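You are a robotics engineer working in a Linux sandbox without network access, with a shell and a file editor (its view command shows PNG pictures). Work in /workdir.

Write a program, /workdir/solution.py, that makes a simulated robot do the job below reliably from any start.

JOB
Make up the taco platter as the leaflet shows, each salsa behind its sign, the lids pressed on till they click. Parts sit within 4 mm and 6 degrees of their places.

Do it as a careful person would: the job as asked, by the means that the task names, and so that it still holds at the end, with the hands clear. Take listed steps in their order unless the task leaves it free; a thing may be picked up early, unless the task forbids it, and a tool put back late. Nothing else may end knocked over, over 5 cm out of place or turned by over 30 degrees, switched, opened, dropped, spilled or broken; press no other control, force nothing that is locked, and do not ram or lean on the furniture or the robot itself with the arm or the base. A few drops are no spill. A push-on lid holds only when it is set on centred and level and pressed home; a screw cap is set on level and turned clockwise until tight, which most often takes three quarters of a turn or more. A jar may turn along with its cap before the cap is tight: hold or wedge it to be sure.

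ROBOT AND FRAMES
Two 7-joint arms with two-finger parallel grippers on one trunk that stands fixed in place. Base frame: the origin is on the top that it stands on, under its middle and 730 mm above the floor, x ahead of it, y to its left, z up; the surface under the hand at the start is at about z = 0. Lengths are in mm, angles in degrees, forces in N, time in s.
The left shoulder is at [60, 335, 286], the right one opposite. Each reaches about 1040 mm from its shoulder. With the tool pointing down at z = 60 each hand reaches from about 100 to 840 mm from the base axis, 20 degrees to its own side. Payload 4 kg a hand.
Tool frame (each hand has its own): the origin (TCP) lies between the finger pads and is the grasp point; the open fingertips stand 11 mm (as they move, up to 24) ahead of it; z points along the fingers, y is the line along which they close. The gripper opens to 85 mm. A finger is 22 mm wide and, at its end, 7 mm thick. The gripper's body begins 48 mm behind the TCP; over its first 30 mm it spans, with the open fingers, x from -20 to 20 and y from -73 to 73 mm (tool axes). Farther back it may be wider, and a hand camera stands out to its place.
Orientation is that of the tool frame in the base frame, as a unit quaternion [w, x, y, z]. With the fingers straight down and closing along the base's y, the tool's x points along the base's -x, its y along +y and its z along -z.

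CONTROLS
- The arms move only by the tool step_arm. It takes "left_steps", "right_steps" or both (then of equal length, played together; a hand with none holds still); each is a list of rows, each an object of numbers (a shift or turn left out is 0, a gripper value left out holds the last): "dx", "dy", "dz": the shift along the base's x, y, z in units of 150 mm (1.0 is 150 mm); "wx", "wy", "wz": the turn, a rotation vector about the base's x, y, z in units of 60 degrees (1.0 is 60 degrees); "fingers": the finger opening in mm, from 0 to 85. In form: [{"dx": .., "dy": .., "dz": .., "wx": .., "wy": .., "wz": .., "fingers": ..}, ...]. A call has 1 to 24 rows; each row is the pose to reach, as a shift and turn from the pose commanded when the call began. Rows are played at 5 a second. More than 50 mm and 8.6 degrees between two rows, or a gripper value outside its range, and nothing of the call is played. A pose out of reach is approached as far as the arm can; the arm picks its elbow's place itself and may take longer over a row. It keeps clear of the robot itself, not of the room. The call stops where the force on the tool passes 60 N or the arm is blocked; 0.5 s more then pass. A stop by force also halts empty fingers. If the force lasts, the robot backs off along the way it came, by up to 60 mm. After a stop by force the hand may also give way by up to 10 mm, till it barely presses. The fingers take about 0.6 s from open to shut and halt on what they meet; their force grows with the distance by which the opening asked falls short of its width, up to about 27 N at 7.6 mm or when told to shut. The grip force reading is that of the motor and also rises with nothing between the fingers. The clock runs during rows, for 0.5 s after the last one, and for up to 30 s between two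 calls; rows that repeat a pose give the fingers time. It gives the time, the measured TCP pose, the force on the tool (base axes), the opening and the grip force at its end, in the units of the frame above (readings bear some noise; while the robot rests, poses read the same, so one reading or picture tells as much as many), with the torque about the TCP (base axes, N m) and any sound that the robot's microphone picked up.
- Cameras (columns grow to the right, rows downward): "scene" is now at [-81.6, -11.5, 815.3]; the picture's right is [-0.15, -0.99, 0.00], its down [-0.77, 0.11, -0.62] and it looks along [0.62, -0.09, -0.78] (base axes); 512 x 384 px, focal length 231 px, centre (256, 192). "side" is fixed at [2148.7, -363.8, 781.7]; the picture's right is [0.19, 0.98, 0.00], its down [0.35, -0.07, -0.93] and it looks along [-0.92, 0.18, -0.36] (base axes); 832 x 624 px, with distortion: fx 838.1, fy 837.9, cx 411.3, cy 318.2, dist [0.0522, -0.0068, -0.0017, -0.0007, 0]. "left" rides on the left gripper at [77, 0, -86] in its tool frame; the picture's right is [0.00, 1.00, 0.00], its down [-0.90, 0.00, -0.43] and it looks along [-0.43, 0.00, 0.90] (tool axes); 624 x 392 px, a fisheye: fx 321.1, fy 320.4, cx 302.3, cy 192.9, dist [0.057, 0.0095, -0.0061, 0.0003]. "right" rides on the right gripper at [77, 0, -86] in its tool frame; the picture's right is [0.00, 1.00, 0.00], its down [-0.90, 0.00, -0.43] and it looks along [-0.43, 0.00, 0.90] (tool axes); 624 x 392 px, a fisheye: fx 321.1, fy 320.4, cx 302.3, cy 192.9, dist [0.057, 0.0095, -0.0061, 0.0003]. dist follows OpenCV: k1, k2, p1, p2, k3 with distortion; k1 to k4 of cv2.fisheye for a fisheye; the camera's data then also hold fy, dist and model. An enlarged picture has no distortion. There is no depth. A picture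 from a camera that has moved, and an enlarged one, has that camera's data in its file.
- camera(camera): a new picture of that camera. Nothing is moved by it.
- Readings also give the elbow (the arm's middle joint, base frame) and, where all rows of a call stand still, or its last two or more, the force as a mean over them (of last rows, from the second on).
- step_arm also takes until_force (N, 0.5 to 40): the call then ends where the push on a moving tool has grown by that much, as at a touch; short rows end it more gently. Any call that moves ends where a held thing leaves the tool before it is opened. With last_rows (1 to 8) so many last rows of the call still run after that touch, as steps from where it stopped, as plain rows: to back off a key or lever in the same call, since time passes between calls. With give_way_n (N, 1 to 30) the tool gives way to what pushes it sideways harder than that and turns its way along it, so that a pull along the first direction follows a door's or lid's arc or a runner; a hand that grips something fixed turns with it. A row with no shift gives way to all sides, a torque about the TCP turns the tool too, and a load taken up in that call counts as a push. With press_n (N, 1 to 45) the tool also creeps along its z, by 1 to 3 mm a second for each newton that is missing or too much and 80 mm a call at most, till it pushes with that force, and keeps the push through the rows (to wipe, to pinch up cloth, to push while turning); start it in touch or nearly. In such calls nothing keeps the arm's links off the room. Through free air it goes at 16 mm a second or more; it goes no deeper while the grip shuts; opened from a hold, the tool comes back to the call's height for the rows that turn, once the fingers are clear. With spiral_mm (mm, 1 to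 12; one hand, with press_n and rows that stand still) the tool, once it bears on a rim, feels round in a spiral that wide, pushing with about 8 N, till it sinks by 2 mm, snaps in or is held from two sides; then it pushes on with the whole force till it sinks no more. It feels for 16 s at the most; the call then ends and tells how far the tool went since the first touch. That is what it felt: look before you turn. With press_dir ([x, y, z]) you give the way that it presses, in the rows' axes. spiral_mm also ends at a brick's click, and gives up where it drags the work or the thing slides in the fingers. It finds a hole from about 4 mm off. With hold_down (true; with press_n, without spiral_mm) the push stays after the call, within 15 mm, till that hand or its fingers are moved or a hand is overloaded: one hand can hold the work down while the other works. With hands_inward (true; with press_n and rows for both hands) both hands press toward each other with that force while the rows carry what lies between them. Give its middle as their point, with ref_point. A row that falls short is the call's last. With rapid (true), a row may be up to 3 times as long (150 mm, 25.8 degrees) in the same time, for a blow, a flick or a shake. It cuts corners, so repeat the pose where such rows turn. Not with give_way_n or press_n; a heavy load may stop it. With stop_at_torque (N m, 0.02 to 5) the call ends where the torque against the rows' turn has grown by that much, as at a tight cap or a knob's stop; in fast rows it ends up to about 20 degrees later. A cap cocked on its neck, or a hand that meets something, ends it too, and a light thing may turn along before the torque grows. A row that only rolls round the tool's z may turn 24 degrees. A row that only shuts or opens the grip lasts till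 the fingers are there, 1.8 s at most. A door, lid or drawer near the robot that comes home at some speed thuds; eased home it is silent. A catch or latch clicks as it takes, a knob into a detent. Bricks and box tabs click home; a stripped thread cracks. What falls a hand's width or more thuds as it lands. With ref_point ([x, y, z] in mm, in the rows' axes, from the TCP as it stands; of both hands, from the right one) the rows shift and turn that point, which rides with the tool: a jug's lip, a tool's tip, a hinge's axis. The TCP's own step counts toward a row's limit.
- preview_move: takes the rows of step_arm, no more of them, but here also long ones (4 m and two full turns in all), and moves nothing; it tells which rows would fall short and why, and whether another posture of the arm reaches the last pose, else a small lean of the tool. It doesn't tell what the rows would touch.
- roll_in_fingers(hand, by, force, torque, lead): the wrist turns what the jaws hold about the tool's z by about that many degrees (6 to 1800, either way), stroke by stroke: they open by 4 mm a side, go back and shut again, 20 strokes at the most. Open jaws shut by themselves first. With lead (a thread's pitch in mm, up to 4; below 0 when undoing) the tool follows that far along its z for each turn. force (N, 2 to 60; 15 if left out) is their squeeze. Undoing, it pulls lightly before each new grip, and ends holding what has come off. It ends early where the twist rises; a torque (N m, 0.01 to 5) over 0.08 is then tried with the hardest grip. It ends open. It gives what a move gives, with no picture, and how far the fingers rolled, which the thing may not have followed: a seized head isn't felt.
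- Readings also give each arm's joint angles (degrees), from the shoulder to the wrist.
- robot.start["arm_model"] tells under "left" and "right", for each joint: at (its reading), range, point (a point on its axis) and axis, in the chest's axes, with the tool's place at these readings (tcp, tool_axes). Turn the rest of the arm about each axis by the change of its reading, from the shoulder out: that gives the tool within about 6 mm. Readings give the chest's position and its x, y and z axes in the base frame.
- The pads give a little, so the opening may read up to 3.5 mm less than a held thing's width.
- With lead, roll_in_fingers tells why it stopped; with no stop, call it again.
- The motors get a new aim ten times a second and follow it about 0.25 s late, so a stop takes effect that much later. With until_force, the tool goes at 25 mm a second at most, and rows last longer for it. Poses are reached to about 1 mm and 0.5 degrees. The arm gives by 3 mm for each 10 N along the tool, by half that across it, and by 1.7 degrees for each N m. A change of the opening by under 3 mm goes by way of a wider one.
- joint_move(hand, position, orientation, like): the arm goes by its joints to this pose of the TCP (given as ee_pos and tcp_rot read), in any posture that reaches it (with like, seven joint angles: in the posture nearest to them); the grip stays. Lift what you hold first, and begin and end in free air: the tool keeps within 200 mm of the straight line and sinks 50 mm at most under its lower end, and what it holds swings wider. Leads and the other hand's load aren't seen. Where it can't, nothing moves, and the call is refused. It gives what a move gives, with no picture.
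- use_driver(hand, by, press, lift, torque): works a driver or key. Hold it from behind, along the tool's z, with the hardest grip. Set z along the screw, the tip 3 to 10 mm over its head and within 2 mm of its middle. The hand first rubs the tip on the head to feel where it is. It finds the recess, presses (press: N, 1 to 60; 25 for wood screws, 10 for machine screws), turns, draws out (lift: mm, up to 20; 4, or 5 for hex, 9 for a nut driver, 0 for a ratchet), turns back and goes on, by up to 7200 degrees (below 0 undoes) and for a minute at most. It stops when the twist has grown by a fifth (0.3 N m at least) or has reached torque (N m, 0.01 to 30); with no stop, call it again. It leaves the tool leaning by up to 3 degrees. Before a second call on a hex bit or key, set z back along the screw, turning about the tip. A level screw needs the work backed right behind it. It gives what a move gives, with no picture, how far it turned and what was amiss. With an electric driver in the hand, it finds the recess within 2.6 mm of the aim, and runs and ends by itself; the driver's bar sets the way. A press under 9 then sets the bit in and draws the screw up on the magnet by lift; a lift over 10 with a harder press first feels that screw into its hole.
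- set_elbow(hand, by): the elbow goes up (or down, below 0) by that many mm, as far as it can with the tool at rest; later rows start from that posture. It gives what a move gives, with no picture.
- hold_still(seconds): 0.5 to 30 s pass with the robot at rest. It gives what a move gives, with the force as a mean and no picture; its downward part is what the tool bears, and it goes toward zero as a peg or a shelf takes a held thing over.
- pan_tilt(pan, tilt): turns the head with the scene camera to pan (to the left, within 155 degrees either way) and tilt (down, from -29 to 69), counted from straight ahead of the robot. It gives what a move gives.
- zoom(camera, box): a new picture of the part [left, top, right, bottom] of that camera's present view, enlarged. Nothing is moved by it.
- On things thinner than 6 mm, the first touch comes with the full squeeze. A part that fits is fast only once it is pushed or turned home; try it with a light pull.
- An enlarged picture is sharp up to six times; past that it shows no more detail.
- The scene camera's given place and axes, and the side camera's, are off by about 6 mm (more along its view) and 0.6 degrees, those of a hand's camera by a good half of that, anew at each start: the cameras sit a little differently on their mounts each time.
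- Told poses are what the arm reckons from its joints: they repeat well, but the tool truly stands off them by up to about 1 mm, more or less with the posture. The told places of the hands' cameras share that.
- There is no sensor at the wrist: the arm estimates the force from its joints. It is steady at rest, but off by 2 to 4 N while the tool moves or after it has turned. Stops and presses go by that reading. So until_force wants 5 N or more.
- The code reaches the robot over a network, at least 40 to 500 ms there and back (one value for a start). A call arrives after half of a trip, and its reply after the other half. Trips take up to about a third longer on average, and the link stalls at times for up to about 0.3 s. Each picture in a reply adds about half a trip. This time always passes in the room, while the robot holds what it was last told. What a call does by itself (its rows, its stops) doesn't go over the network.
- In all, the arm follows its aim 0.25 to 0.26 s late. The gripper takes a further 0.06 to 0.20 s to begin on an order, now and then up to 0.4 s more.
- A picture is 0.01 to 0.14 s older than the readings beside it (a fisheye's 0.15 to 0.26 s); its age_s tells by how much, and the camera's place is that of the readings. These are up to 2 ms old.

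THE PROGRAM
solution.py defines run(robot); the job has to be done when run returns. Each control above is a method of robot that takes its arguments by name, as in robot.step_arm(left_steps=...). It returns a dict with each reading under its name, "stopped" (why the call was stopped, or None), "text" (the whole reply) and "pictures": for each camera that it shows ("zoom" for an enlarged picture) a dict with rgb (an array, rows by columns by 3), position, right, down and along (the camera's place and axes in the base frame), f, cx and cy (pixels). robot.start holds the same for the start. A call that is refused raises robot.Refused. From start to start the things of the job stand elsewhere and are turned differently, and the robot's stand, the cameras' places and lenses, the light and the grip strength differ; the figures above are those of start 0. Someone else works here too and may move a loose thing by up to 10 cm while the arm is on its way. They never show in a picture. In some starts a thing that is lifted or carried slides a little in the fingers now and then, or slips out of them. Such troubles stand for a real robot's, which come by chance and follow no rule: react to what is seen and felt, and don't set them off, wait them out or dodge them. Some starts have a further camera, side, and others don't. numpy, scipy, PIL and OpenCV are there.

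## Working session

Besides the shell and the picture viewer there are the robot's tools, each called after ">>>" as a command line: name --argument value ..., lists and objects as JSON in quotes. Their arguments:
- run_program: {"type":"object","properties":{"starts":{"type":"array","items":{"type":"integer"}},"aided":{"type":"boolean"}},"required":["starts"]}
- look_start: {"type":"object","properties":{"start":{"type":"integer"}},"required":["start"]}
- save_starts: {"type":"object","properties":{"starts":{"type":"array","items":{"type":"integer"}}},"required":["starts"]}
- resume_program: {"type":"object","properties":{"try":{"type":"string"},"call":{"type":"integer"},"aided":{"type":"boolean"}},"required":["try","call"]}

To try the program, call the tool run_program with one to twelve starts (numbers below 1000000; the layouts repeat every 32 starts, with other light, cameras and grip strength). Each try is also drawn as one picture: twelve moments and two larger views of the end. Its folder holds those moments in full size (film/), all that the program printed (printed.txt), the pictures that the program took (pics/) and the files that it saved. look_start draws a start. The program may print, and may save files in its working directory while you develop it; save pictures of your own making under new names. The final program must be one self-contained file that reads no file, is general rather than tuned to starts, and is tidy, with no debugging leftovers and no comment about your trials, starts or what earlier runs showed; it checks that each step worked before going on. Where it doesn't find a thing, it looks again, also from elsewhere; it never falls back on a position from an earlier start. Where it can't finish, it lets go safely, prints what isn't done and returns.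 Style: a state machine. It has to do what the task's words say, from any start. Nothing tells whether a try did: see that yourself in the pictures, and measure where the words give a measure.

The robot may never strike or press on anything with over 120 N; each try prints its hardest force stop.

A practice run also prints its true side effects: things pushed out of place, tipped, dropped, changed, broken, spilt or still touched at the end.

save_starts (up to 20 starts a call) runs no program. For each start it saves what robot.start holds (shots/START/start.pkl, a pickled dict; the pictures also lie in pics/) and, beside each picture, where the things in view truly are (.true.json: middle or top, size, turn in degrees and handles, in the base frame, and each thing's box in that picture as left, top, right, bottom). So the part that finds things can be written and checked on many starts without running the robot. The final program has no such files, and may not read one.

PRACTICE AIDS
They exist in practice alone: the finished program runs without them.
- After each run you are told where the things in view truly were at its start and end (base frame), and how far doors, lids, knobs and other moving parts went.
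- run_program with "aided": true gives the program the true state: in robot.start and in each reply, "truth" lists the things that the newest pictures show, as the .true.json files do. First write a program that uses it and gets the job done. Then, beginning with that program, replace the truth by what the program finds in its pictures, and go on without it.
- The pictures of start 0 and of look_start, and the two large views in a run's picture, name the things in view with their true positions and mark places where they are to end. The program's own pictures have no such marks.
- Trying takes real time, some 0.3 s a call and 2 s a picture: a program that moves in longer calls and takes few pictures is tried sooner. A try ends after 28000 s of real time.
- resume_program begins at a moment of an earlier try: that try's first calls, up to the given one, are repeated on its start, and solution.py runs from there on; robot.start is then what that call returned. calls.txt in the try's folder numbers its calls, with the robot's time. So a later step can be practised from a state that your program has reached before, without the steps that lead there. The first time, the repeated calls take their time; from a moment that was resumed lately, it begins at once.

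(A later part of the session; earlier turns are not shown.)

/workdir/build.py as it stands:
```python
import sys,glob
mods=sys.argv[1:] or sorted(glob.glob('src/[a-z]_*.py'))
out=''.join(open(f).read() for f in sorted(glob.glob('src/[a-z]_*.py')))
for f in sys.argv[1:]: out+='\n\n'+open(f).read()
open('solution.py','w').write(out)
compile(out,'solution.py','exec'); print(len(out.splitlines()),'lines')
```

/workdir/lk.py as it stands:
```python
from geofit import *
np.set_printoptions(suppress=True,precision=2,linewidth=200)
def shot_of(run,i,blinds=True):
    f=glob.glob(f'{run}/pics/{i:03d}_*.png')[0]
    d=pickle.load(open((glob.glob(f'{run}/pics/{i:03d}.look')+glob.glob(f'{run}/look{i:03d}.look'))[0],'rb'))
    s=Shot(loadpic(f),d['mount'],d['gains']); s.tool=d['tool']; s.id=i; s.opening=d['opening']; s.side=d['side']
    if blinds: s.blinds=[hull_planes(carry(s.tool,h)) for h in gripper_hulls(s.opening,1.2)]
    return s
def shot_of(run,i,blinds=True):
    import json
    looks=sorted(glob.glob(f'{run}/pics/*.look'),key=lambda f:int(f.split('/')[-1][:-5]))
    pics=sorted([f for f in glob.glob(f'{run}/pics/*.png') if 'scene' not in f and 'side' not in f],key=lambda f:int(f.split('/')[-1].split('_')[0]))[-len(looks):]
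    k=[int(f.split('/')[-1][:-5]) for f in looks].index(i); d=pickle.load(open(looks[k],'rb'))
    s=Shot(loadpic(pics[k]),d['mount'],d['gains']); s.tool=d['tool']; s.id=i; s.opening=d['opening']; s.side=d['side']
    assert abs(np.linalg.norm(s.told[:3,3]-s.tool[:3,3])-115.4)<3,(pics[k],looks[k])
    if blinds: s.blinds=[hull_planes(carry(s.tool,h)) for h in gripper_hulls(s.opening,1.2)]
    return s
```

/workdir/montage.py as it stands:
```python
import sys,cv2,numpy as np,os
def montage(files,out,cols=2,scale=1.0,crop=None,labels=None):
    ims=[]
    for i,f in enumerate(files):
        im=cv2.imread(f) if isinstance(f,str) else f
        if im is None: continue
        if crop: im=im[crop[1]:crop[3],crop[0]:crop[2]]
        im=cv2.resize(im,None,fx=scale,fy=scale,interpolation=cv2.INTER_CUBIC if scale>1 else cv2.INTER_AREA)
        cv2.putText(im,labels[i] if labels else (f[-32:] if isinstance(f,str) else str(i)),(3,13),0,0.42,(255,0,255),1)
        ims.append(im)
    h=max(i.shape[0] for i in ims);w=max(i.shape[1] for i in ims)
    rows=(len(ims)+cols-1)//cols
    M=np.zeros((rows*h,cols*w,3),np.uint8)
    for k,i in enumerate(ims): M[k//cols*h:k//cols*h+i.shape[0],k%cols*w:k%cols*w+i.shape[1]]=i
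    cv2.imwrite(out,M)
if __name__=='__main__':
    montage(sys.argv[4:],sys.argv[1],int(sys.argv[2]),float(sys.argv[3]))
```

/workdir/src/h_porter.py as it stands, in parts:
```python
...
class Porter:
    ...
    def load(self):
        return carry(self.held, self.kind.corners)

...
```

```bash
cd /workdir; sed -n 1,200p runs/018_start37/log.txt | awk '$1>=48 && $1<=82' | cut -c1-230; python - <<'E'
import pickle,glob,numpy as np
np.set_printoptions(suppress=True,precision=0,linewidth=200)
for f in sorted(glob.glob('runs/018_start37/pics/*.look'))[:24]:
    d=pickle.load(open(f,'rb')); print(f[-8:],d['side'],d['tool'][:3,3],np.array(d['joints']),np.array(d['elbow']))
s=pickle.load(open('shots/0/start.pkl','rb'))
import json
for k in ('left','right'):
    m=s['arm_model'][k]
    print(k,{a:m[a] for a in m})
E
```

```text
48 95.7 step_arm r 1 {} [326.8, -304.5, 45.2] F [-0.5, -0.4, 0.6] w 34.8 31.9 elb [ 246. -472.  636.] None []
49 98.2 step_arm r 8 {} [326.7, -304.3, 142.3] F [-0.7, -0.5, -1.9] w 34.8 31.4 elb [ 139. -398.  694.] None []
50 104.5 step_arm r 22 {} [520.5, -91.1, 130.1] F [0.1, -1.0, -1.8] w 34.8 31.3 elb [ 340. -338.  601.] None []
52 107.5 step_arm r 5 {} [520.2, -92.1, 81.2] F [-0.7, -0.1, -1.9] w 34.8 31.7 elb [ 377. -340.  562.] None []
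54 109.6 step_arm r 2 {} [520.4, -92.2, 81.4] F [-0.6, -0.1, -2.2] w 34.8 31.6 elb [ 377. -340.  563.] None []
55 113.2 step_arm r 15 {'until_force': 5.5} [520.9, -91.5, 61.8] F [-0.7, -0.1, -2.4] w 34.8 31.4 elb [ 393. -342.  543.] stopped in row 13 (right hand): the force on the tool changed by as much as was asked; the commanded pose no
56 114.9 step_arm r 1 {} [521.2, -91.4, 62.2] F [0.7, -0.9, -0.5] w 51.5 0.0 elb [ 393. -342.  543.] None []
57 117.4 step_arm r 7 {} [521.2, -91.7, 122.6] F [1.5, -0.9, -0.5] w 51.5 0.1 elb [ 367. -359.  572.] None []
59 120.3 step_arm r 6 {} [405.3, -31.8, 198.2] F [0.5, 0.6, 0.2] w 85.2 0.0 elb [ 385. -343.  553.] None []
60 122.5 step_arm r 5 {} [405.8, -32.7, 217.5] F [0.8, -0.1, -0.2] w 85.2 0.0 elb [ 378. -345.  561.] None []
61 123.7 step_arm r 2 {} [406.6, -29.5, 222.3] F [0.8, -1.5, -2.1] w 85.2 0.0 elb [ 378. -344.  561.] None []
62 125.3 step_arm r 3 {} [406.1, -29.9, 260.8] F [-0.5, -1.5, -2.3] w 85.2 0.0 elb [ 364. -345.  576.] None []
63 126.7 set_elbow r 0 {'hand': 'right', 'by': 150} [406.1, -29.8, 260.6] F [-1.0, -0.4, -0.4] w 85.2 0.1 elb [ 346. -341.  594.] None []
64 129.4 step_arm r 10 {} [357.1, -256.1, 336.2] F [-0.6, -0.2, -1.1] w 85.2 0.0 elb [ 223. -542.  611.] stopped in row 8 (right hand): the arm was blocked (upper arm on something outside); the commanded pose is now the measured o
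65 130.7 step_arm r 2 {} [357.0, -257.2, 337.5] F [0.4, -1.9, -1.0] w 85.2 0.0 elb [ 222. -542.  611.] None []
66 134.0 set_elbow r 0 {'hand': 'right', 'by': 150} [357.2, -257.3, 337.4] F [-0.1, -0.5, -1.5] w 85.2 0.1 elb [  61. -368.  705.] None []
67 136.0 step_arm r 4 {} [334.9, -365.6, 369.6] F [0.8, -0.8, -2.2] w 85.2 0.1 elb [  31. -440.  691.] None []
68 137.6 step_arm r 3 {} [361.9, -387.7, 309.4] F [0.7, -1.5, -1.2] w 85.2 0.1 elb [  61. -430.  695.] None []
70 140.9 step_arm r 8 {} [622.0, -385.6, 308.7] F [-0.3, -1.1, -1.1] w 85.2 0.1 elb [ 323. -473.  582.] None []
71 143.2 set_elbow r 0 {'hand': 'right', 'by': 150} [622.3, -385.6, 309.4] F [-0.2, -1.6, -2.8] w 85.2 0.0 elb [ 308. -401.  618.] None []
73 148.5 step_arm r 13 {} [373.3, -26.9, 309.0] F [-0.1, -1.1, -1.6] w 85.2 0.0 elb [ 337. -340.  603.] None []
74 149.8 step_arm r 2 {} [373.4, -27.3, 310.3] F [0.3, 0.0, -1.0] w 85.2 0.1 elb [ 336. -339.  603.] None []
75 151.1 set_elbow r 0 {'hand': 'right', 'by': 150} [373.4, -27.3, 310.4] F [0.4, 0.0, -0.6] w 85.2 0.1 elb [ 324. -338.  614.] None []
76 154.9 step_arm r 10 {} [345.4, -260.5, 352.5] F [1.7, -1.6, -3.4] w 85.2 0.1 elb [ 178. -529.  637.] stopped in row 8 (right hand): the arm was blocked (upper arm on something outside); the commanded pose is now the measured on
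77 156.2 step_arm r 2 {} [345.7, -260.3, 353.6] F [-0.2, -1.8, -1.8] w 85.2 0.1 elb [ 179. -529.  637.] None []
78 158.8 set_elbow r 0 {'hand': 'right', 'by': 150} [345.7, -260.1, 353.6] F [-0.4, -2.0, -0.7] w 85.2 0.1 elb [  58. -390.  702.] None []
79 160.6 step_arm r 4 {} [334.9, -365.2, 370.5] F [1.1, -1.7, -0.3] w 85.2 0.1 elb [  32. -451.  688.] None []
80 165.2 step_arm r 16 {} [312.5, -421.7, 309.0] F [-0.7, 0.3, 0.3] w 85.2 0.1 elb [  13. -379.  701.] None []
82 168.4 step_arm r 8 {} [573.4, -420.8, 308.2] F [-0.5, -1.1, 1.2] w 85.2 0.0 elb [ 300. -267.  625.] None []
006.look left [436. 126. 245.] [ -9.  30. -58.  93.  27.  71.  81.] [264. 371. 652.]
008.look left [486. -35. 245.] [ 24.  42. -35.  64.  23.  81.  20.] [316. 225. 603.]
010.look left [416. -64. 245.] [ 44.  25. -17.  90.  25.  56. -61.] [194. 211. 667.]
012.look left [466. 166. 245.] [ 20.  21.  -3.  92.   1.  67. -78.] [203. 284. 679.]
015.look right [ 456. -166.  245.] [  4.  22. -26.  94.  10.  67. 102.] [ 216. -326.  677.]
017.look right [503.  -7. 245.] [ 30.  36. -12.  68.   7.  77.  34.] [ 277. -212.  627.]
019.look right [434.  23. 245.] [ 54.  22.   6.  95.  12.  50. -46.] [ 154. -207.  677.]
021.look right [ 486. -207.  245.] [ 30.  22.  20.  92.  -8.  68. -63.] [ 199. -255.  676.]
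023.look right [413. -17. 250.] [ 40.  29.   3.  78.  -6.  79. -36.] [ 222. -201.  652.]
025.look right [ 243. -358.  298.] [ 34. -36.   6. 134.  23.  67. -54.] [-143. -472.  626.]
027.look right [ 620. -399.  309.] [ 11.  40.  42.  56. -26.  93.   2.] [ 328. -284.  607.]
029.look right [357.  -4. 309.] [ 69.  20.  31.  84. -10.  79. -18.] [ 117. -198.  681.]
032.look left [560.  -7. 310.] [ 31.  33.  -8.  62.   8.  74. -20.] [259. 215. 638.]
034.look left [355. 355. 310.] [  4.  -1.   9. 107.   0.  74. -15.] [ 53. 336. 707.]
036.look left [616. 357. 309.] [  1.  35.   9.  57.  -5.  88. -14.] [303. 329. 630.]
040.look right [ 302. -342.  198.] [ 80.  -6.  86. 130.   2.  52. 106.] [  64. -371.  705.]
044.look right [ 327. -304.  126.] [131. -18. 145. 135. -14.  34. 128.] [ 156. -413.  687.]
047.look right [ 327. -304.   45.] [138. -34. 151. 140.  -9.  13. 126.] [ 246. -472.  636.]
051.look right [520. -91. 130.] [175. -42. 125. 106.  64.  51. -82.] [ 340. -338.  601.]
053.look right [520. -92.  81.] [175. -50. 124. 109.  76.  51. -92.] [ 377. -340.  562.]
058.look right [521. -92. 123.] [172. -48. 116. 106.  72.  57. -88.] [ 367. -359.  572.]
069.look right [ 362. -388.  309.] [ 84. -15.  82. 107.  15.  76.  -7.] [  61. -430.  695.]
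072.look right [ 622. -386.  309.] [160. -38. 153.  55.  16.  90.  -2.] [ 308. -401.  618.]
081.look right [ 312. -422.  309.] [  39.  -10.   51.  112.    8.   75. -101.] [  13. -379.  701.]
left {'at': [3.93, 9.21, -18.4, 88.25, 2.8, 82.99, 157.49], 'range': [[-175.0, 175.0], [-126.0, 126.0], [-175.0, 175.0], [2.0, 145.0], [-175.0, 175.0], [-117.0, 117.0], [-175.0, 175.0]], 'point': [[60.0, 330.0, -128.3], [60.4, 335.4, 0.0], [94.4, 339.4, 207.7], [125.6, 331.2, 415.7], [314.4, 246.3, 390.6], [411.5, 206.0, 377.8], [411.3, 205.5, 210.3]], 'axis': [[0.0, 0.0, -1.0], [0.0685, 0.9977, 0.0], [0.1597, -0.011, 0.9871], [0.3758, 0.9253, -0.0505], [0.9173, -0.3791, -0.1217], [0.3818, 0.9243, -0.002], [-0.0004, -0.002, -1.0]], 'slides': [False, False, False, False, False, False, False], 'tcp': [411.3, 205.2, 68.3], 'tool_axes': [[-1.0, -0.0011, 0.0004], [-0.0011, 1.0, -0.002], [-0.0004, -0.002, -1.0]]}
right {'at': [-20.21, 19.1, -57.74, 88.42, 16.27, 81.34, 141.42], 'range': [[-175.0, 175.0], [-126.0, 126.0], [-175.0, 175.0], [2.0, 145.0], [-175.0, 175.0], [-117.0, 117.0], [-175.0, 175.0]], 'point': [[60.0, -330.0, -128.3], [58.1, -335.0, 0.0], [120.6, -364.8, 198.8], [181.6, -383.6, 399.4], [339.2, -250.3, 370.2], [421.0, -184.9, 354.5], [421.2, -184.6, 187.0]], 'axis': [[0.0, 0.0, 1.0], [0.3454, 0.9385, 0.0], [-0.3071, 0.113, -0.9449], [-0.5656, 0.7769, 0.2767], [-0.7736, -0.6161, 0.1486], [-0.623, 0.7822, -0.0002], [-0.0018, -0.0011, 1.0]], 'slides': [False, False, False, False, False, False, False], 'tcp': [421.5, -184.4, 45.0], 'tool_axes': [[-1.0, 0.0007, -0.0018], [0.0007, 1.0, 0.0011], [0.0018, 0.0011, -1.0]]}
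```

```bash
cd /workdir; awk '$1>=392 && $1<=410' runs/018_start33/log.txt | cut -c1-230; python - <<'E'
import pickle,glob,numpy as np
np.set_printoptions(suppress=True,precision=0,linewidth=200)
for f in sorted(glob.glob('runs/018_start33/pics/*.look')):
    n=int(f.split('/')[-1][:-5])
    if 370<n<440:
        d=pickle.load(open(f,'rb')); print(f[-8:],d['side'],d['tool'][:3,3],np.array(d['joints']),np.array(d['elbow']))
E
ls runs/018_start33 | head; tail -3 runs/018_start33/calls.txt | cut -c1-300
```

```text
392 717.5 step_arm r 15 {} [334.8, -365.6, 369.8] F [0.1, -1.0, -0.3] w 85.3 0.1 elb [  22. -337.  705.] None []
393 720.2 step_arm l 8 {} [435.1, 390.5, 141.5] F [-2.3, 0.2, -1.2] w 85.3 0.0 elb [159. 469. 671.] None []
395 722.1 step_arm l 1 {} [435.2, 390.5, 141.5] F [-2.0, 0.1, -1.6] w 68.3 0.1 elb [159. 469. 671.] None []
396 723.8 step_arm l 3 {} [494.7, 390.4, 121.8] F [-2.1, 0.6, -0.5] w 68.3 0.0 elb [203. 418. 672.] None []
398 725.6 step_arm l 2 {} [495.0, 391.1, 122.2] F [-2.5, 0.7, -1.0] w 68.3 0.0 elb [203. 418. 672.] None []
399 729.5 step_arm l 15 {'until_force': 7.0} [494.9, 391.4, 56.4] F [0.8, -1.7, 1.2] w 68.3 0.0 elb [282. 387. 639.] None []
401 731.4 step_arm l 1 {} [495.0, 391.4, 56.6] F [0.4, -1.9, 1.6] w 50.0 34.9 elb [282. 387. 639.] None []
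402 733.8 step_arm l 8 {} [495.0, 391.1, 140.6] F [0.8, -0.9, 0.7] w 50.0 35.1 elb [186. 401. 681.] None []
403 737.5 step_arm l 15 {} [694.1, 50.4, 139.9] F [1.1, -0.1, 0.8] w 50.0 35.3 elb [463. 351. 405.] None []
404 739.4 step_arm l 5 {} [694.5, 52.1, 159.5] F [0.9, -0.1, -1.5] w 50.0 35.7 elb [453. 349. 435.] None []
405 742.5 step_arm l 11 {} [494.5, 390.5, 141.5] F [1.2, 0.0, 0.3] w 50.0 35.3 elb [233. 677. 449.] None []
406 743.7 step_arm l 2 {} [494.6, 390.5, 141.5] F [1.5, -0.3, 0.2] w 50.0 35.6 elb [233. 678. 449.] None []
407 744.9 step_arm l 2 {} [494.5, 390.3, 140.3] F [1.9, 0.0, 0.1] w 50.0 35.3 elb [233. 678. 448.] None []
408 746.1 step_arm l 2 {} [494.6, 391.6, 140.2] F [1.3, -0.5, 0.6] w 50.0 35.1 elb [232. 678. 448.] None []
409 751.4 step_arm l 22 {'until_force': 5.5} [495.5, 391.2, 56.5] F [0.2, -0.3, 3.8] w 50.0 34.7 elb [262. 686. 382.] None []
410 752.8 step_arm l 4 {'until_force': 5.5} [495.3, 391.2, 56.5] F [0.5, 0.5, 1.3] w 50.0 34.9 elb [263. 686. 383.] stopped in row 3 (left hand): the force on the tool changed by as much as was asked; the commanded pose now lies o
372.look right [ 756. -135.  122.] [ 20.  55.   6.  54.  -0.  55. -17.] [ 387. -216.  525.]
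375.look right [ 755. -136.   72.] [ 22.  56.   8.  66.   0.  39. -19.] [ 385. -206.  523.]
379.look right [ 761. -136.  140.] [ 20.  55.   6.  51.  -1.  59. -16.] [ 387. -218.  526.]
383.look right [ 762. -137.   89.] [ 19.  60.   5.  49.  -2.  59. -16.] [ 408. -218.  494.]
391.look right [ 762. -136.  122.] [ 18.  58.   5.  47.  -2.  62. -15.] [ 402. -222.  506.]
394.look left [435. 390. 142.] [120. -25. 122. 128.  42.  30. -29.] [159. 469. 671.]
397.look left [495. 390. 122.] [143. -24. 152. 131.  64.   5. -49.] [203. 418. 672.]
400.look left [495. 391.  56.] [161. -33. 176. 133.  25. -12.  -9.] [282. 387. 639.]
416.look left [516. 391. 243.] [136. -32. 125.  90.  27.  72. -14.] [227. 472. 645.]
418.look left [508. 406. 242.] [141. -27. 140.  91.  18.  69. -64.] [214. 434. 664.]
420.look left [434. 391. 142.] [124. -23. 128. 127.  34.  29. -20.] [161. 453. 676.]
423.look left [495. 392. 122.] [145. -23. 156. 131.  53.   3. -37.] [204. 409. 674.]
426.look left [496. 392.  56.] [161. -33. 176. 133.  26. -12. -10.] [282. 387. 639.]
calls.txt
ck_1023.6_501.1_-365.4.pkl
ck_1048.7_490.2_-365.4.pkl
ck_1083.0_501.7_-365.4.pkl
ck_1105.4_490.7_-365.4.pkl
ck_111.8_335.1_-377.5.pkl
ck_1140.8_502.5_-365.4.pkl
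ck_1159.4_489.2_-365.3.pkl
ck_1198.1_502.1_-365.4.pkl
ck_125.3_335.1_-33.5.pkl
626 1212.9 s step_arm
627 1215.3 s step_arm
628 1216.6 s step_arm
```

```bash
cd /workdir; grep -n "sign" runs/018_start37/dbg.txt | head -3; awk '/CHOOSE.*red sign/{f=1} f' runs/018_start37/dbg.txt | cut -c1-190 | head -150
```

```text
18:    red sign [556. 399.  34.] 0 | red salsa sign d=[ 0.3 -0.5 -0.1] tilt 0.0/0
19:    green sign [407. 399.  34.] 0 | green salsa sign d=[ 0.9  1.  -0. ] tilt 0.0/0
20:    orange sign [631. 399.  34.] 0 | orange salsa sign d=[ 0.4  0.4 -0. ] tilt 0.0/0
CHOOSE @ 528 t 975 red sign cpu 0.1
APPROACH @ 528 t 975
  measure 530 red sign [ 0.7 -0.2  0.1  0.  -0.  -0.5] merit 0.54 | red salsa sign d=[ 1.  -0.6 -0.1] tilt 0.0/0
  measure 533 red sign [ 0.  -0.2  0.  -0.  -0.  -0. ] merit 0.52 | red salsa sign d=[ 1.  -0.8 -0.1] tilt 0.0/0
TAKE @ 533 t 984
  grip left lean 26.0 cost 3.6 0.0 0.0 9.0 9.0 red sign
  width 50.0 27.8
PUT @ 541 t 999
  load 543 [-0.4 -0.  -0.  -0.  -0.  -0. ] sup 0.94 | red salsa sign d=[-0.1 -1.9  0.1] tilt 0.2/0
  place [-0.2 -1.   0.4 -0.  -0.   0. ] [  0.94 128.  ]
  load 545 [-0.2 -0.   0.   0.   0.1  0. ] sup 0.95 | red salsa sign d=[-0.2 -1.6 -0.5] tilt 0.2/0
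  place [-0.3 -1.   0.3 -0.  -0.   0. ] [ 0.73 96.  ]
  seated [ 0.1 -0.2 -0.2] [-0.1 -0.9 -0.9] [ 0.1 -0.2 -0.2]  True
RELEASE @ 546 t 1010
  measure 549 red sign [ 0.3  0.9 -0.4  0.   0.   0. ] merit 0.48 | red salsa sign d=[-0.1 -0.8 -0. ] tilt 0.0/0
CHOOSE @ 549 t 1014 green sign cpu 0.1
APPROACH @ 549 t 1014
  measure 551 green sign [ 0.  -0.5 -0.1  0.  -0.  -0. ] merit 0.52 | green salsa sign d=[ 1.   0.4 -0.1] tilt 0.0/0
  measure 554 green sign [-0.9 -0.7 -2.1 -0.4  0.5  0.1] merit 0.48 | green salsa sign d=[ 0.3 -0.1 -2.2] tilt 0.6/0
TAKE @ 554 t 1024
  grip left lean 11.0 cost 5.1 0.0 0.0 9.0 6.0 green sign
  width 50.0 29.4
PUT @ 559 t 1035
  load 561 [-0.3  0.   0.1 -0.  -0.3 -0.1] sup 0.57 | green salsa sign d=[-1.  -1.5 -2.2] tilt 0.3/0
  place [-0.3 -0.6 -0.  -0.   0.   0.1] [  0.88 127.  ]
  load 565 [ 0.3  0.  -0.1 -0.1 -0.2 -0.1] sup 0.61 | green salsa sign d=[-1.2 -1.8 -2.1] tilt 0.4/0
  place [-0.2 -0.6  0.1  0.  -0.   0.1] [  0.73 105.  ]
  seated [-0.4 -0.5 -1.7] [-1.1  0.2  1.4] [-0.4 -0.5 -1.7]  True
RELEASE @ 569 t 1052
  measure 572 green sign [-0.3  0.3 -1.   0.  -7.7 -0.1] merit 0.31 | green salsa sign d=[-1.  -1.  -1.1] tilt 7.7/9
CHOOSE @ 572 t 1056 green sign cpu 0.1
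APPROACH @ 572 t 1056
  measure 575 green sign [-5.3  1.1  1.6 -0.   7.7 -0.1] merit 0.49 | green salsa sign d=[-3.6  0.2 -0.1] tilt 0.0/9
  measure 578 green sign [ 5.4  0.  -1.2  0.  -7.5 -0. ] merit 0.31 | green salsa sign d=[-1.1  0.2 -1.5] tilt 7.5/9
TAKE @ 578 t 1070
  grip right lean 5.0 cost 2.5 0.0 0.0 6.0 6.0 green sign
  width 50.0 28.2
PUT @ 584 t 1081
  load 586 [ 0.4 -0.  -0.1 -0.1 -0.9 -0.1] sup 0.62 | green salsa sign d=[-1.1 -0.7 -1.5] tilt 1.1/2
  place [-0.5  0.1 -0.1 -0.   0.  -0. ] [  0.89 128.  ]
  load 588 [ 0.2  0.  -0.  -0.1 -0.1 -0. ] sup 0.63 | green salsa sign d=[-0.5 -0.1 -1.4] tilt 0.2/1
  place [-0.5  0.1 -0.2 -0.   0.  -0. ] [  0.75 105.  ]
  seated [-0.7 -0.3 -1.5] [-3.3  2.   0.8] [-0.7 -0.3 -1.5]  True
RELEASE @ 590 t 1091
  measure 593 green sign [-0.2  0.1 -1.   0.  -7.6 -0. ] merit 0.30 | green salsa sign d=[-1.   0.5 -1.4] tilt 7.6/9
CHOOSE @ 593 t 1094 green sign cpu 0.1
APPROACH @ 593 t 1094
  measure 595 green sign [-5.1  0.3  1.8 -0.   7.6  0. ] merit 0.48 | green salsa sign d=[-3.4  0.8 -0.1] tilt 0.0/9
  measure 598 green sign [ 4.6 -0.2 -0.8  0.  -6.3 -0. ] merit 0.29 | green salsa sign d=[-1.2  0.7 -1.1] tilt 6.4/9
TAKE @ 598 t 1101
  grip right lean 5.0 cost 2.5 0.0 0.0 6.0 6.0 green sign
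  width 50.0 29.0
PUT @ 603 t 1111
  load 605 [ 1.4  0.  -0.3  0.1 -1.6  0.3] sup 0.57 | green salsa sign d=[ 0.1 -0.3 -1.1] tilt 1.3/2
  place [-0.1  0.2 -0.3 -0.   0.   0. ] [  0.9 130. ]
  load 607 [-0.3  0.1  0.1 -0.  -0.3  0. ] sup 0.63 | green salsa sign d=[-0.5 -0.4 -1.6] tilt 0.5/1
  place [-0.1  0.2 -0.1 -0.  -0.   0.1] [  0.77 106.  ]
  seated [-0.6 -0.  -1.2] [1.1 0.8 0.2] [-0.6 -0.  -1.2]  True
RELEASE @ 609 t 1121
  measure 612 green sign [-0.4  0.5 -0.9 -0.  -7.7 -0.1] merit 0.30 | green salsa sign d=[-1.   0.  -1.2] tilt 7.7/9
CHOOSE @ 612 t 1125 green sign cpu 0.1
APPROACH @ 612 t 1125
  measure 614 green sign [-5.1  0.2  1.6  0.   7.7 -0. ] merit 0.48 | green salsa sign d=[-3.3  0.2 -0.1] tilt 0.0/9
  measure 617 green sign [ 4.4 -0.  -0.4 -0.  -6.   0. ] merit 0.30 | green salsa sign d=[-1.2  0.2 -0.7] tilt 6.0/9
TAKE @ 617 t 1132
  grip right lean 5.0 cost 2.5 0.0 0.0 6.0 6.0 green sign
  width 50.0 29.9
PUT @ 625 t 1146
  load 627 [ 1.3  0.1 -0.3 -0.1 -2.2 -0. ] sup 0.64 | green salsa sign d=[-0.1 -0.1 -1. ] tilt 2.4/3
  place [-0.3  0.2 -0.2 -0.   0.   0. ] [  0.89 132.  ]
  load 629 [ 0.   0.  -0.1 -0.2 -0.4 -0.1] sup 0.64 | green salsa sign d=[-0.9  0.3 -0.7] tilt 0.5/1
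  place [-0.2  0.2 -0.1 -0.  -0.   0. ] [  0.74 105.  ]
  seated [-0.1 -0.3 -0.9] [ 0.3 -1.6  0.8] [-0.1 -0.3 -0.9]  True
RELEASE @ 632 t 1156
  measure 635 green sign [ 0.6  0.3 -0.3  0.   0.  -0.1] merit 0.40 | green salsa sign d=[-0.1  0.9 -0.4] tilt 0.0/0
CHOOSE @ 635 t 1160 orange sign cpu 0.1
APPROACH @ 635 t 1160
  measure 638 orange sign [ 0.1 -0.3 -0.   0.  -0.  -0.4] merit 0.54 | orange salsa sign d=[ 0.5  0.  -0.1] tilt 0.0/0
  measure 641 orange sign [-0.1 -0.1 -0.5 -0.   0.  -0. ] merit 0.53 | orange salsa sign d=[ 0.5 -0.1 -0.6] tilt 0.0/0
TAKE @ 641 t 1172
  grip left lean 11.0 cost 2.0 0.0 0.0 9.0 6.0 orange sign
  width 50.0 29.4
PUT @ 647 t 1184
  load 649 [-0.2  0.   0.1 -0.1  0.5 -0.2] sup 0.65 | orange salsa sign d=[ 0.  -1.4 -0.7] tilt 0.5/1
  place [ 0.  -0.6  0.1  0.  -0.   0.1] [  0.76 148.  ]
  load 651 [ 0.6  0.   2.1 -0.   0.4  0. ] sup 0.79 | orange salsa sign d=[ 0.8 -1.4  1.6] tilt 0.4/1
  place [-0.1 -0.6  0.1  0.  -0.   0.1] [  0.76 105.  ]
  load 653 [ 0.1  0.   0.1 -0.   0.1 -0.1] sup 0.83 | orange salsa sign d=[ 1.  -1.   1.3] tilt 0.2/1
  place [-0.3 -0.8  0.1 -0.  -0.   0.2] [  0.85 106.  ]
  seated [-0.1  0.2  1.4] [0.1 0.4 1.1] [-0.1  0.2  1.4]  True
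RELEASE @ 655 t 1199
  measure 658 orange sign [-1.8  1.  -0.3  0.   0.   0.2] merit 0.51 | orange salsa sign d=[-1.  -0.4 -0.2] tilt 0.0/2
CHOOSE @ 658 t 1202 white sign cpu 0.0
APPROACH @ 658 t 1202
  measure 660 white sign [-0.7 -1.3 -0.3  0.   0.   0.1] merit 0.52 | white salsa sign d=[ 0.2  0.5 -0.4] tilt 0.0/0
  measure 663 white sign [ 0.1 -0.1 -0.3 -0.   0.   0. ] merit 0.51 | white salsa sign d=[ 0.3  0.4 -0.6] tilt 0.0/0
TAKE @ 663 t 1212
  grip left lean 5.0 cost 1.4 0.0 0.0 9.0 6.0 white sign
  width 50.0 29.4
PUT @ 669 t 1224
  load 671 [ 1.4  0.  -0.3  0.1 -1.8  0.2] sup 0.54 | white salsa sign d=[ 0.8 -1.3  3.7] tilt 1.9/0
  place [-0.2 -0.4 -0.1 -0.  -0.   0.2] [  0.82 170.  ]
  load 673 [ 0.4 -0.   0.6  0.   4.1  0.1] sup 0.91 | white salsa sign d=[ 2.3 -1.4  4.3] tilt 3.9/2
  place [-0.2 -0.4 -0.1  0.  -0.   0.2] [ 0.69 81.  ]
  load 675 [ 0.2 -0.  -0.   0.1  0.2  0.1] sup 0.87 | white salsa sign d=[ 2.3 -0.6  4.5] tilt 0.3/2
  place [-0.  -0.8  0.  -0.  -0.   0.2] [ 0.76 80.  ]
  load 677 [-0.4  0.   0.2  0.  -0.1  0. ] sup 0.86 | white salsa sign d=[ 2.1 -1.9  4.6] tilt 0.3/2
  place [-0.2 -0.6  0.1 -0.  -0.   0.2] [ 0.75 77.  ]
  seated [0.8 0.3 4.2] [ 1.  -0.5 -0.2] [0.8 0.3 4.2]  True
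RELEASE @ 679 t 1239
  measure 682 white sign [-2.   1.1 -0.2  0.  -0.  -0. ] merit 0.52 | white salsa sign d=[-0.5 -0.2 -0.1] tilt 0.0/3
CHOOSE @ 682 t 1243 None cpu 0.0
INSPECT @ 682 t 1243
  measure 685 taco [-0.7 -0.5 -1.9  0.   0.5  0.1] merit 0.41 | beef taco d=[-1.2  0.5 -3.1] tilt 0.0/0
  measure 685 taco [-0.5 -0.8 -1.3 -0.1  1.8  0. ] merit 0.38 | beef taco d=[-0.3 -0.8 -2.3] tilt 1.2/0
  measure 685 lid [ 0.3  1.1 -0.5  0.4  0.9 -0. ] merit 0.36 
  measure 685 lid [-0.1  1.1 -0.3 -0.   1.3 -0. ] merit 0.33 
  measure 685 red sign [ 0.4  1.2 -0.   0.   0.   0. ] merit 0.50 | red salsa sign d=[ 0.3  0.5 -0. ] tilt 0.0/0
  measure 685 green sign [ 0.  -0.3  0.4 -0.  -0.   0.1] merit 0.52 | green salsa sign d=[-0.1  0.6  0. ] tilt 0.0/0
  measure 688 taco [-0.8 -0.5 -2.  -0.   0.6 -0. ] merit 0.37 | beef taco d=[-0.8 -0.1 -3.1] tilt 0.0/0
  measure 688 lime [ 0.5  0.2  0.2  0.   0.  -0. ] merit 0.52 | lime half d=[0.4 0.5 0.1] tilt 0.0/0
  measure 688 lime [ 0.8  0.1  0.1  0.   0.  -0. ] merit 0.50 | lime half d=[ 0.4 -0.1  0. ] tilt 0.0/0
  measure 688 lid [0.  1.5 0.3 0.7 0.8 0. ] merit 0.29 
  measure 688 lid [-0.1  1.3  0.   0.   0.4 -0. ] merit 0.35 
  measure 688 orange sign [ 0.   0.9  0.2  0.   0.  -0.2] merit 0.54 | orange salsa sign d=[-1.   0.5  0. ] tilt 0.0/2
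  measure 688 white sign [-0.1  0.6  0.  -0.   0.  -0. ] merit 0.54 | white salsa sign d=[-0.6  0.5 -0.1] tilt 0.0/3
FINISH @ 688 t 1259
```

```bash
cd /workdir; cat sh.py; python sh.py 018_start37 3 0.62 554 565 572 575 673 682
```

```text
from lk import *
from montage import montage
import os
R=sys.argv[1]; ims=[]; ids=[int(a) for a in sys.argv[4:]]
for i in ids:
    f=f'{R}/m{i:04d}.jpg'
    ims.append(cv2.imread(f) if os.path.exists(f) else np.clip(shot_of(R,i).rgb,0,255).astype(np.uint8)[:,:,::-1].copy())
montage(ims,'view/a.png',int(sys.argv[2]),float(sys.argv[3]),labels=[str(i) for i in ids])Traceback (most recent call last):
  File "/workdir/sh.py", line 7, in <module>
    ims.append(cv2.imread(f) if os.path.exists(f) else np.clip(shot_of(R,i).rgb,0,255).astype(np.uint8)[:,:,::-1].copy())
                                                               ~~~~~~~^^^^^
  File "/workdir/lk.py", line 13, in shot_of
    k=[int(f.split('/')[-1][:-5]) for f in looks].index(i); d=pickle.load(open(looks[k],'rb'))
ValueError: 554 is not in list
```

View /workdir/view/a.png

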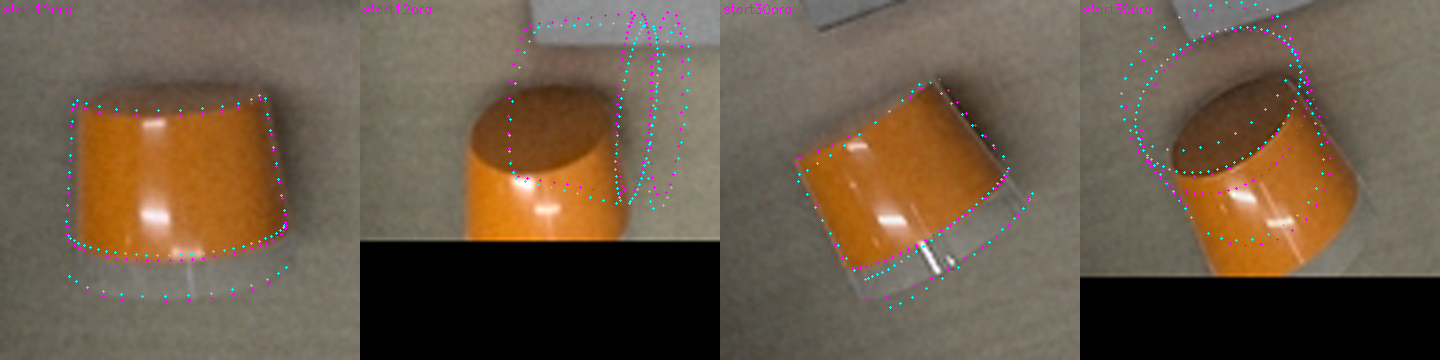

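```bash
cd /workdir; cat lk.py; python sh.py runs/018_start37 3 0.75 554 565 572 575 673 682
```

```text
from geofit import *
np.set_printoptions(suppress=True,precision=2,linewidth=200)
def shot_of(run,i,blinds=True):
    f=glob.glob(f'{run}/pics/{i:03d}_*.png')[0]
    d=pickle.load(open((glob.glob(f'{run}/pics/{i:03d}.look')+glob.glob(f'{run}/look{i:03d}.look'))[0],'rb'))
    s=Shot(loadpic(f),d['mount'],d['gains']); s.tool=d['tool']; s.id=i; s.opening=d['opening']; s.side=d['side']
    if blinds: s.blinds=[hull_planes(carry(s.tool,h)) for h in gripper_hulls(s.opening,1.2)]
    return s
def shot_of(run,i,blinds=True):
    import json
    looks=sorted(glob.glob(f'{run}/pics/*.look'),key=lambda f:int(f.split('/')[-1][:-5]))
    pics=sorted([f for f in glob.glob(f'{run}/pics/*.png') if 'scene' not in f and 'side' not in f],key=lambda f:int(f.split('/')[-1].split('_')[0]))[-len(looks):]
    k=[int(f.split('/')[-1][:-5]) for f in looks].index(i); d=pickle.load(open(looks[k],'rb'))
    s=Shot(loadpic(pics[k]),d['mount'],d['gains']); s.tool=d['tool']; s.id=i; s.opening=d['opening']; s.side=d['side']
    assert abs(np.linalg.norm(s.told[:3,3]-s.tool[:3,3])-115.4)<3,(pics[k],looks[k])
    if blinds: s.blinds=[hull_planes(carry(s.tool,h)) for h in gripper_hulls(s.opening,1.2)]
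    return s
```

View /workdir/view/a.png

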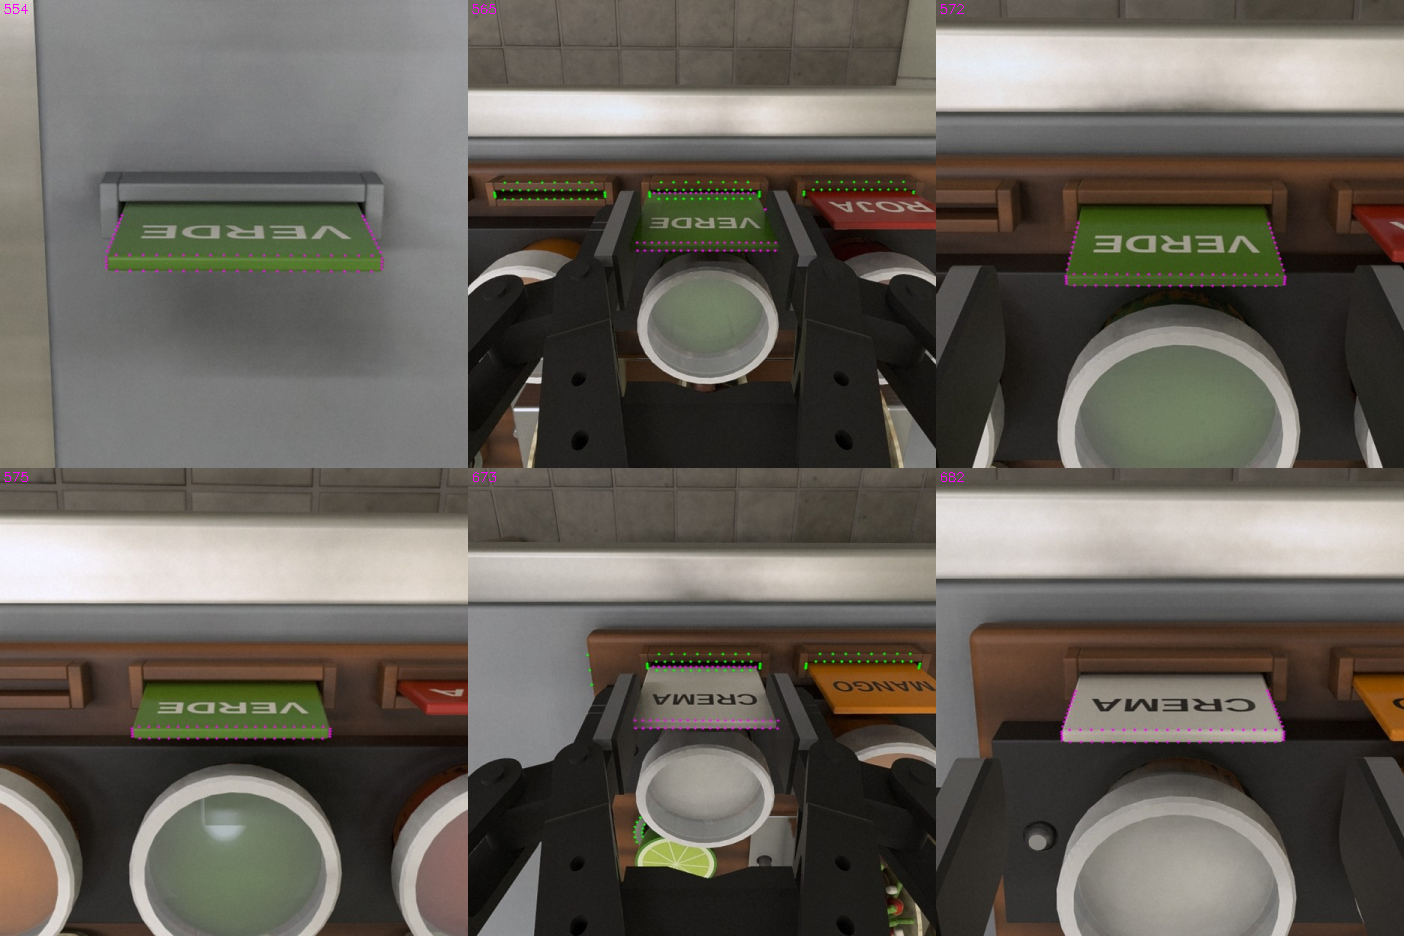

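```bash
cd /workdir; awk '/CHOOSE.*orange cup/{f=1} /CHOOSE.*white cup/{f=0} f' runs/018_start37/dbg.txt | cut -c1-160 | head -34; python sh.py runs/018_start37 3 0.75 $(awk '/CHOOSE.*orange cup/{f=1} f' runs/018_start37/dbg.txt | grep -E "measure|load" | awk '{print $2}' | head -6)
```

```text
CHOOSE @ 325 t 620 orange cup cpu 0.1
APPROACH @ 325 t 620
  measure 327 orange cup [-0.1  0.3  0.3 -0.  -0.   0. ] merit 0.59 | orange salsa cup d=[ 1.  -0.1  0.1] tilt 0.0/0
  measure 330 orange cup [ 0.  -0.2  0.2 -0.  -0.   0. ] merit 0.56 | orange salsa cup d=[ 1.  -0.3  0.3] tilt 0.1/0
TAKE @ 330 t 629
  grip left lean -0.0 cost 0.1 345 330 9.0 9.0 orange cup
  width 52.8 25.6
PUT @ 338 t 645
  load 340 [ 1.1  0.6  1.  -0.6 -7.  -0. ] sup 0.83 | orange salsa cup d=[-1.   0.   1.2] tilt 6.9/0
  place [-0.1  0.1  0.1 -0.   0.   0. ] [  0.59 187.  ]
  load 343 [ 0.   0.2 -0.4  0.  -0.1  0. ] sup 0.86 | orange salsa cup d=[-0.8 -0.2  1.1] tilt 0.3/7
  place [-0.2  0.1  0.1 -0.   0.   0. ] [  0.56 143.  ]
  seated [ 0.3 -0.1  3.7] [0.2 2.3 1.2] [ 0.3 -0.1  3.7]  True
RELEASE @ 347 t 661
  measure 350 orange cup [ 1.  -0.7 -0.7 -2.7 -5.   0. ] merit 0.52 | orange salsa cup d=[-1.1  1.3 -1. ] tilt 5.6/0
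CHOOSE @ 350 t 665 orange cup cpu 0.1
APPROACH @ 350 t 665
  measure 352 orange cup [ 0.3 -0.5  1.5  2.7  4.9  0. ] merit 0.48 | orange salsa cup d=[ 0.8 -0.2  0.6] tilt 0.0/0
  measure 355 orange cup [ 0.   0.1  0.3 -0.  -0.1  0. ] merit 0.51 | orange salsa cup d=[0.8 0.  0.9] tilt 0.1/0
TAKE @ 355 t 672
  grip left lean -0.0 cost 0.0 330 330 9.0 9.0 orange cup
  width 52.5 25.8
PUT @ 361 t 684
  load 363 [ 1.1  0.6  0.6 -0.6 -6.8 -0.1] sup 0.83 | orange salsa cup d=[-1.1  0.3  1.2] tilt 6.9/0
  place [ 0.1  0.2  0.  -0.   0.  -0. ] [  0.63 187.  ]
  load 365 [ 0.  -0.   0.3  0.3 -0.2  0. ] sup 0.85 | orange salsa cup d=[-0.3  0.1  1.4] tilt 0.3/7
  place [ 0.   0.2  0.1 -0.  -0.  -0. ] [  0.58 139.  ]
  seated [0.6 0.1 4.4] [-1.1  1.  -0.4] [0.6 0.1 4.4]  True
RELEASE @ 367 t 693
  measure 370 orange cup [ 0.2 -0.4 -0.6 -2.9 -5.  -0. ] merit 0.53 | orange salsa cup d=[-1.9  0.7 -0.9] tilt 5.8/0
CHOOSE @ 370 t 696 orange cup cpu 0.0
APPROACH @ 370 t 696
  measure 372 orange cup [ 0.6 -0.2  1.3  2.9  5.  -0. ] merit 0.49 | orange salsa cup d=[ 0.5 -0.4  0.6] tilt 0.0/0
  measure 375 orange cup [-0.  -0.1  0.3 -0.  -0.1 -0. ] merit 0.49 | orange salsa cup d=[ 0.5 -0.5  0.8] tilt 0.1/0
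```

View /workdir/view/a.png

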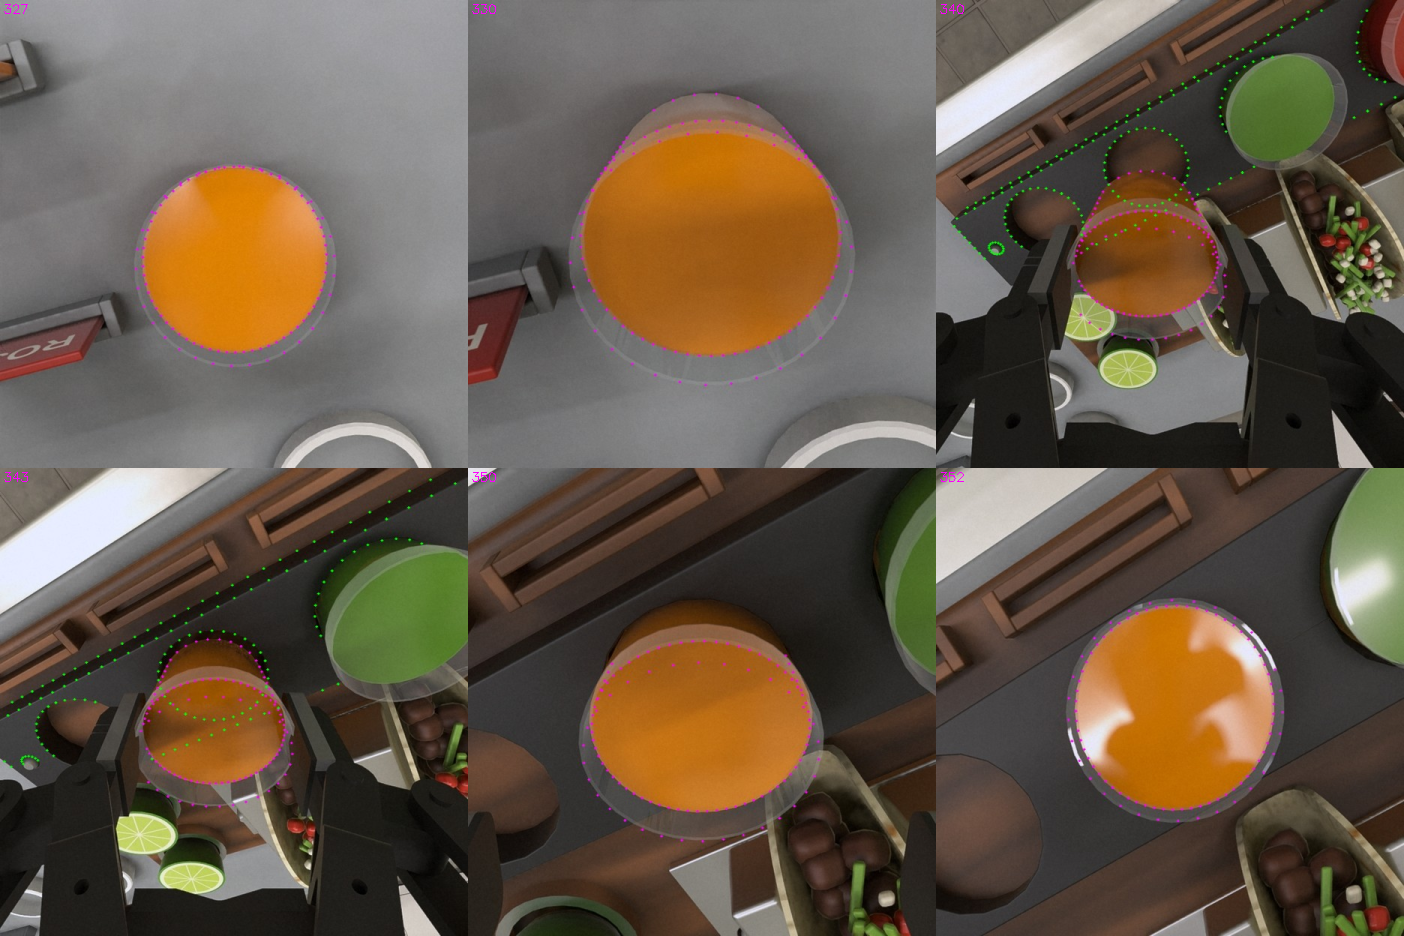

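```bash
cd /workdir; cat edit.py; ls runs/018_start37/pics | head -12; cat > t_jm.py <<'E'
def run(robot):
    np.set_printoptions(suppress=True,precision=0,linewidth=200)
    def show(r):
        print(round(r['t'],1),np.array(r['right_ee_pos']),np.array(r['right_joint angles']),np.array(r['right_elbow']),r['stopped'],r['right_width'])
    r=robot.start; show(r)
    p=robot.preview_move(right_steps=[dict(dx=1.5,dy=2.2)]); print(p['text'][:900])
    r=robot.step_arm(right_steps=[dict(dz=k*0.25) for k in range(1,5)]+[dict(dz=1.0)]); show(r)
    j=r['right_joint angles']
    r=robot.joint_move(hand='right',position=r['right_ee_pos'],orientation=r['right_tcp_rot'],like=[7,-5,0,j[3],0,j[5],j[6]]); show(r); print(r['text'][:600])
E
python build.py t_jm.py
```

```text
def sub(f,a,b,n=1):
    s=open(f).read(); assert a in s,(f,a); open(f,'w').write(s.replace(a,b) if n==0 else s.replace(a,b,n))
def between(f,a,b,new):
    s=open(f).read(); i=s.index(a); j=s.index(b,i) if b else len(s); open(f,'w').write(s[:i]+new+s[j:])
000_left.json
000_left.png
000_right.json
000_right.png
000_scene.json
000_scene.png
000_side.json
000_side.png
006.look
007_zoom.json
007_zoom.png
008.look
2045 lines
```

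>>> resume_program --try "018_start37" --call 49

```text
start 37: the program crashed; ended at 101 s after 3 calls; force stops 0; side effects: tp rack is still touched; picture: runs/019_start37/film.png
truly, at the start (base frame, mm): serving board middle [573.0, -16.0, 28.0], turned 90.0 degrees; steel taco rack middle [295.0, -305.0, 25.0], turned -170.0 degrees; black salsa rail middle [388.0, -17.0, 19.0], turned 90.0 degrees; beef taco middle [615.0, -416.0, 38.0], turned 90.0 degrees; beef taco middle [614.0, -336.0, 38.0], turned 90.0 degrees; beef taco middle [614.0, -256.0, 38.0], turned 90.0 degrees; lime half middle [505.0, -506.0, 12.0], turned -63.0 degrees; lime half middle [589.0, -496.0, 12.0], turned -56.0 degrees; red salsa cup middle [562.0, 219.0, 33.0], turned 90.0 degrees; red salsa sign middle [556.0, 399.0, 34.0], turned 90.0 degrees; green salsa cup middle [647.0, 219.0, 33.0], turned 90.0 degrees; green salsa sign middle [406.0, 398.0, 34.0], turned 90.0 degrees; orange salsa cup middle [567.0, 327.0, 33.0], turned 170.0 degrees; orange salsa sign middle [631.0, 399.0, 34.0], turned 90.0 degrees; white salsa cup middle [454.0, 476.0, 21.0], turned -113.0 degrees; white salsa sign middle [481.0, 398.0, 34.0], turned 90.0 degrees
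truly, at the end (base frame, mm): serving board middle [573.0, -16.0, 28.0], turned 90.0 degrees; steel taco rack middle [295.0, -305.0, 272.0], turned -170.0 degrees; black salsa rail middle [388.0, -17.0, 19.0], turned 90.0 degrees; beef taco middle [615.0, -416.0, 38.0], turned 90.0 degrees; beef taco middle [614.0, -336.0, 38.0], turned 90.0 degrees; beef taco middle [614.0, -256.0, 38.0], turned 90.0 degrees; lime half middle [505.0, -506.0, 12.0], turned -63.0 degrees; lime half middle [589.0, -496.0, 12.0], turned -56.0 degrees; red salsa cup middle [562.0, 219.0, 33.0], turned 90.0 degrees; red salsa sign middle [556.0, 399.0, 34.0], turned 90.0 degrees; green salsa cup middle [647.0, 219.0, 33.0], turned 90.0 degrees; green salsa sign middle [406.0, 398.0, 34.0], turned 90.0 degrees; orange salsa cup middle [567.0, 327.0, 33.0], turned 170.0 degrees; orange salsa sign middle [631.0, 399.0, 34.0], turned 90.0 degrees; white salsa cup middle [454.0, 476.0, 21.0], turned -113.0 degrees; white salsa sign middle [481.0, 398.0, 34.0], turned 90.0 degrees
98.2 [ 327. -304.  142.] [130. -15. 145. 134. -15.  38. 129.] [ 139. -398.  694.] None 34.8
every row is in reach
100.2 [ 327. -305.  292.] [125.   5. 147. 116. -20.  75. 130.] [  52. -289.  705.] None 34.8
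Traceback (most recent call last):
  File "solution.py", line 2045, in run
    r=robot.joint_move(hand='right',position=r['right_ee_pos'],orientation=r['right_tcp_rot'],like=[7,-5,0,j[3],0,j[5],j[6]]); show(r); print(r['text'][:600])
Refused: it found no way there; nothing moved
```

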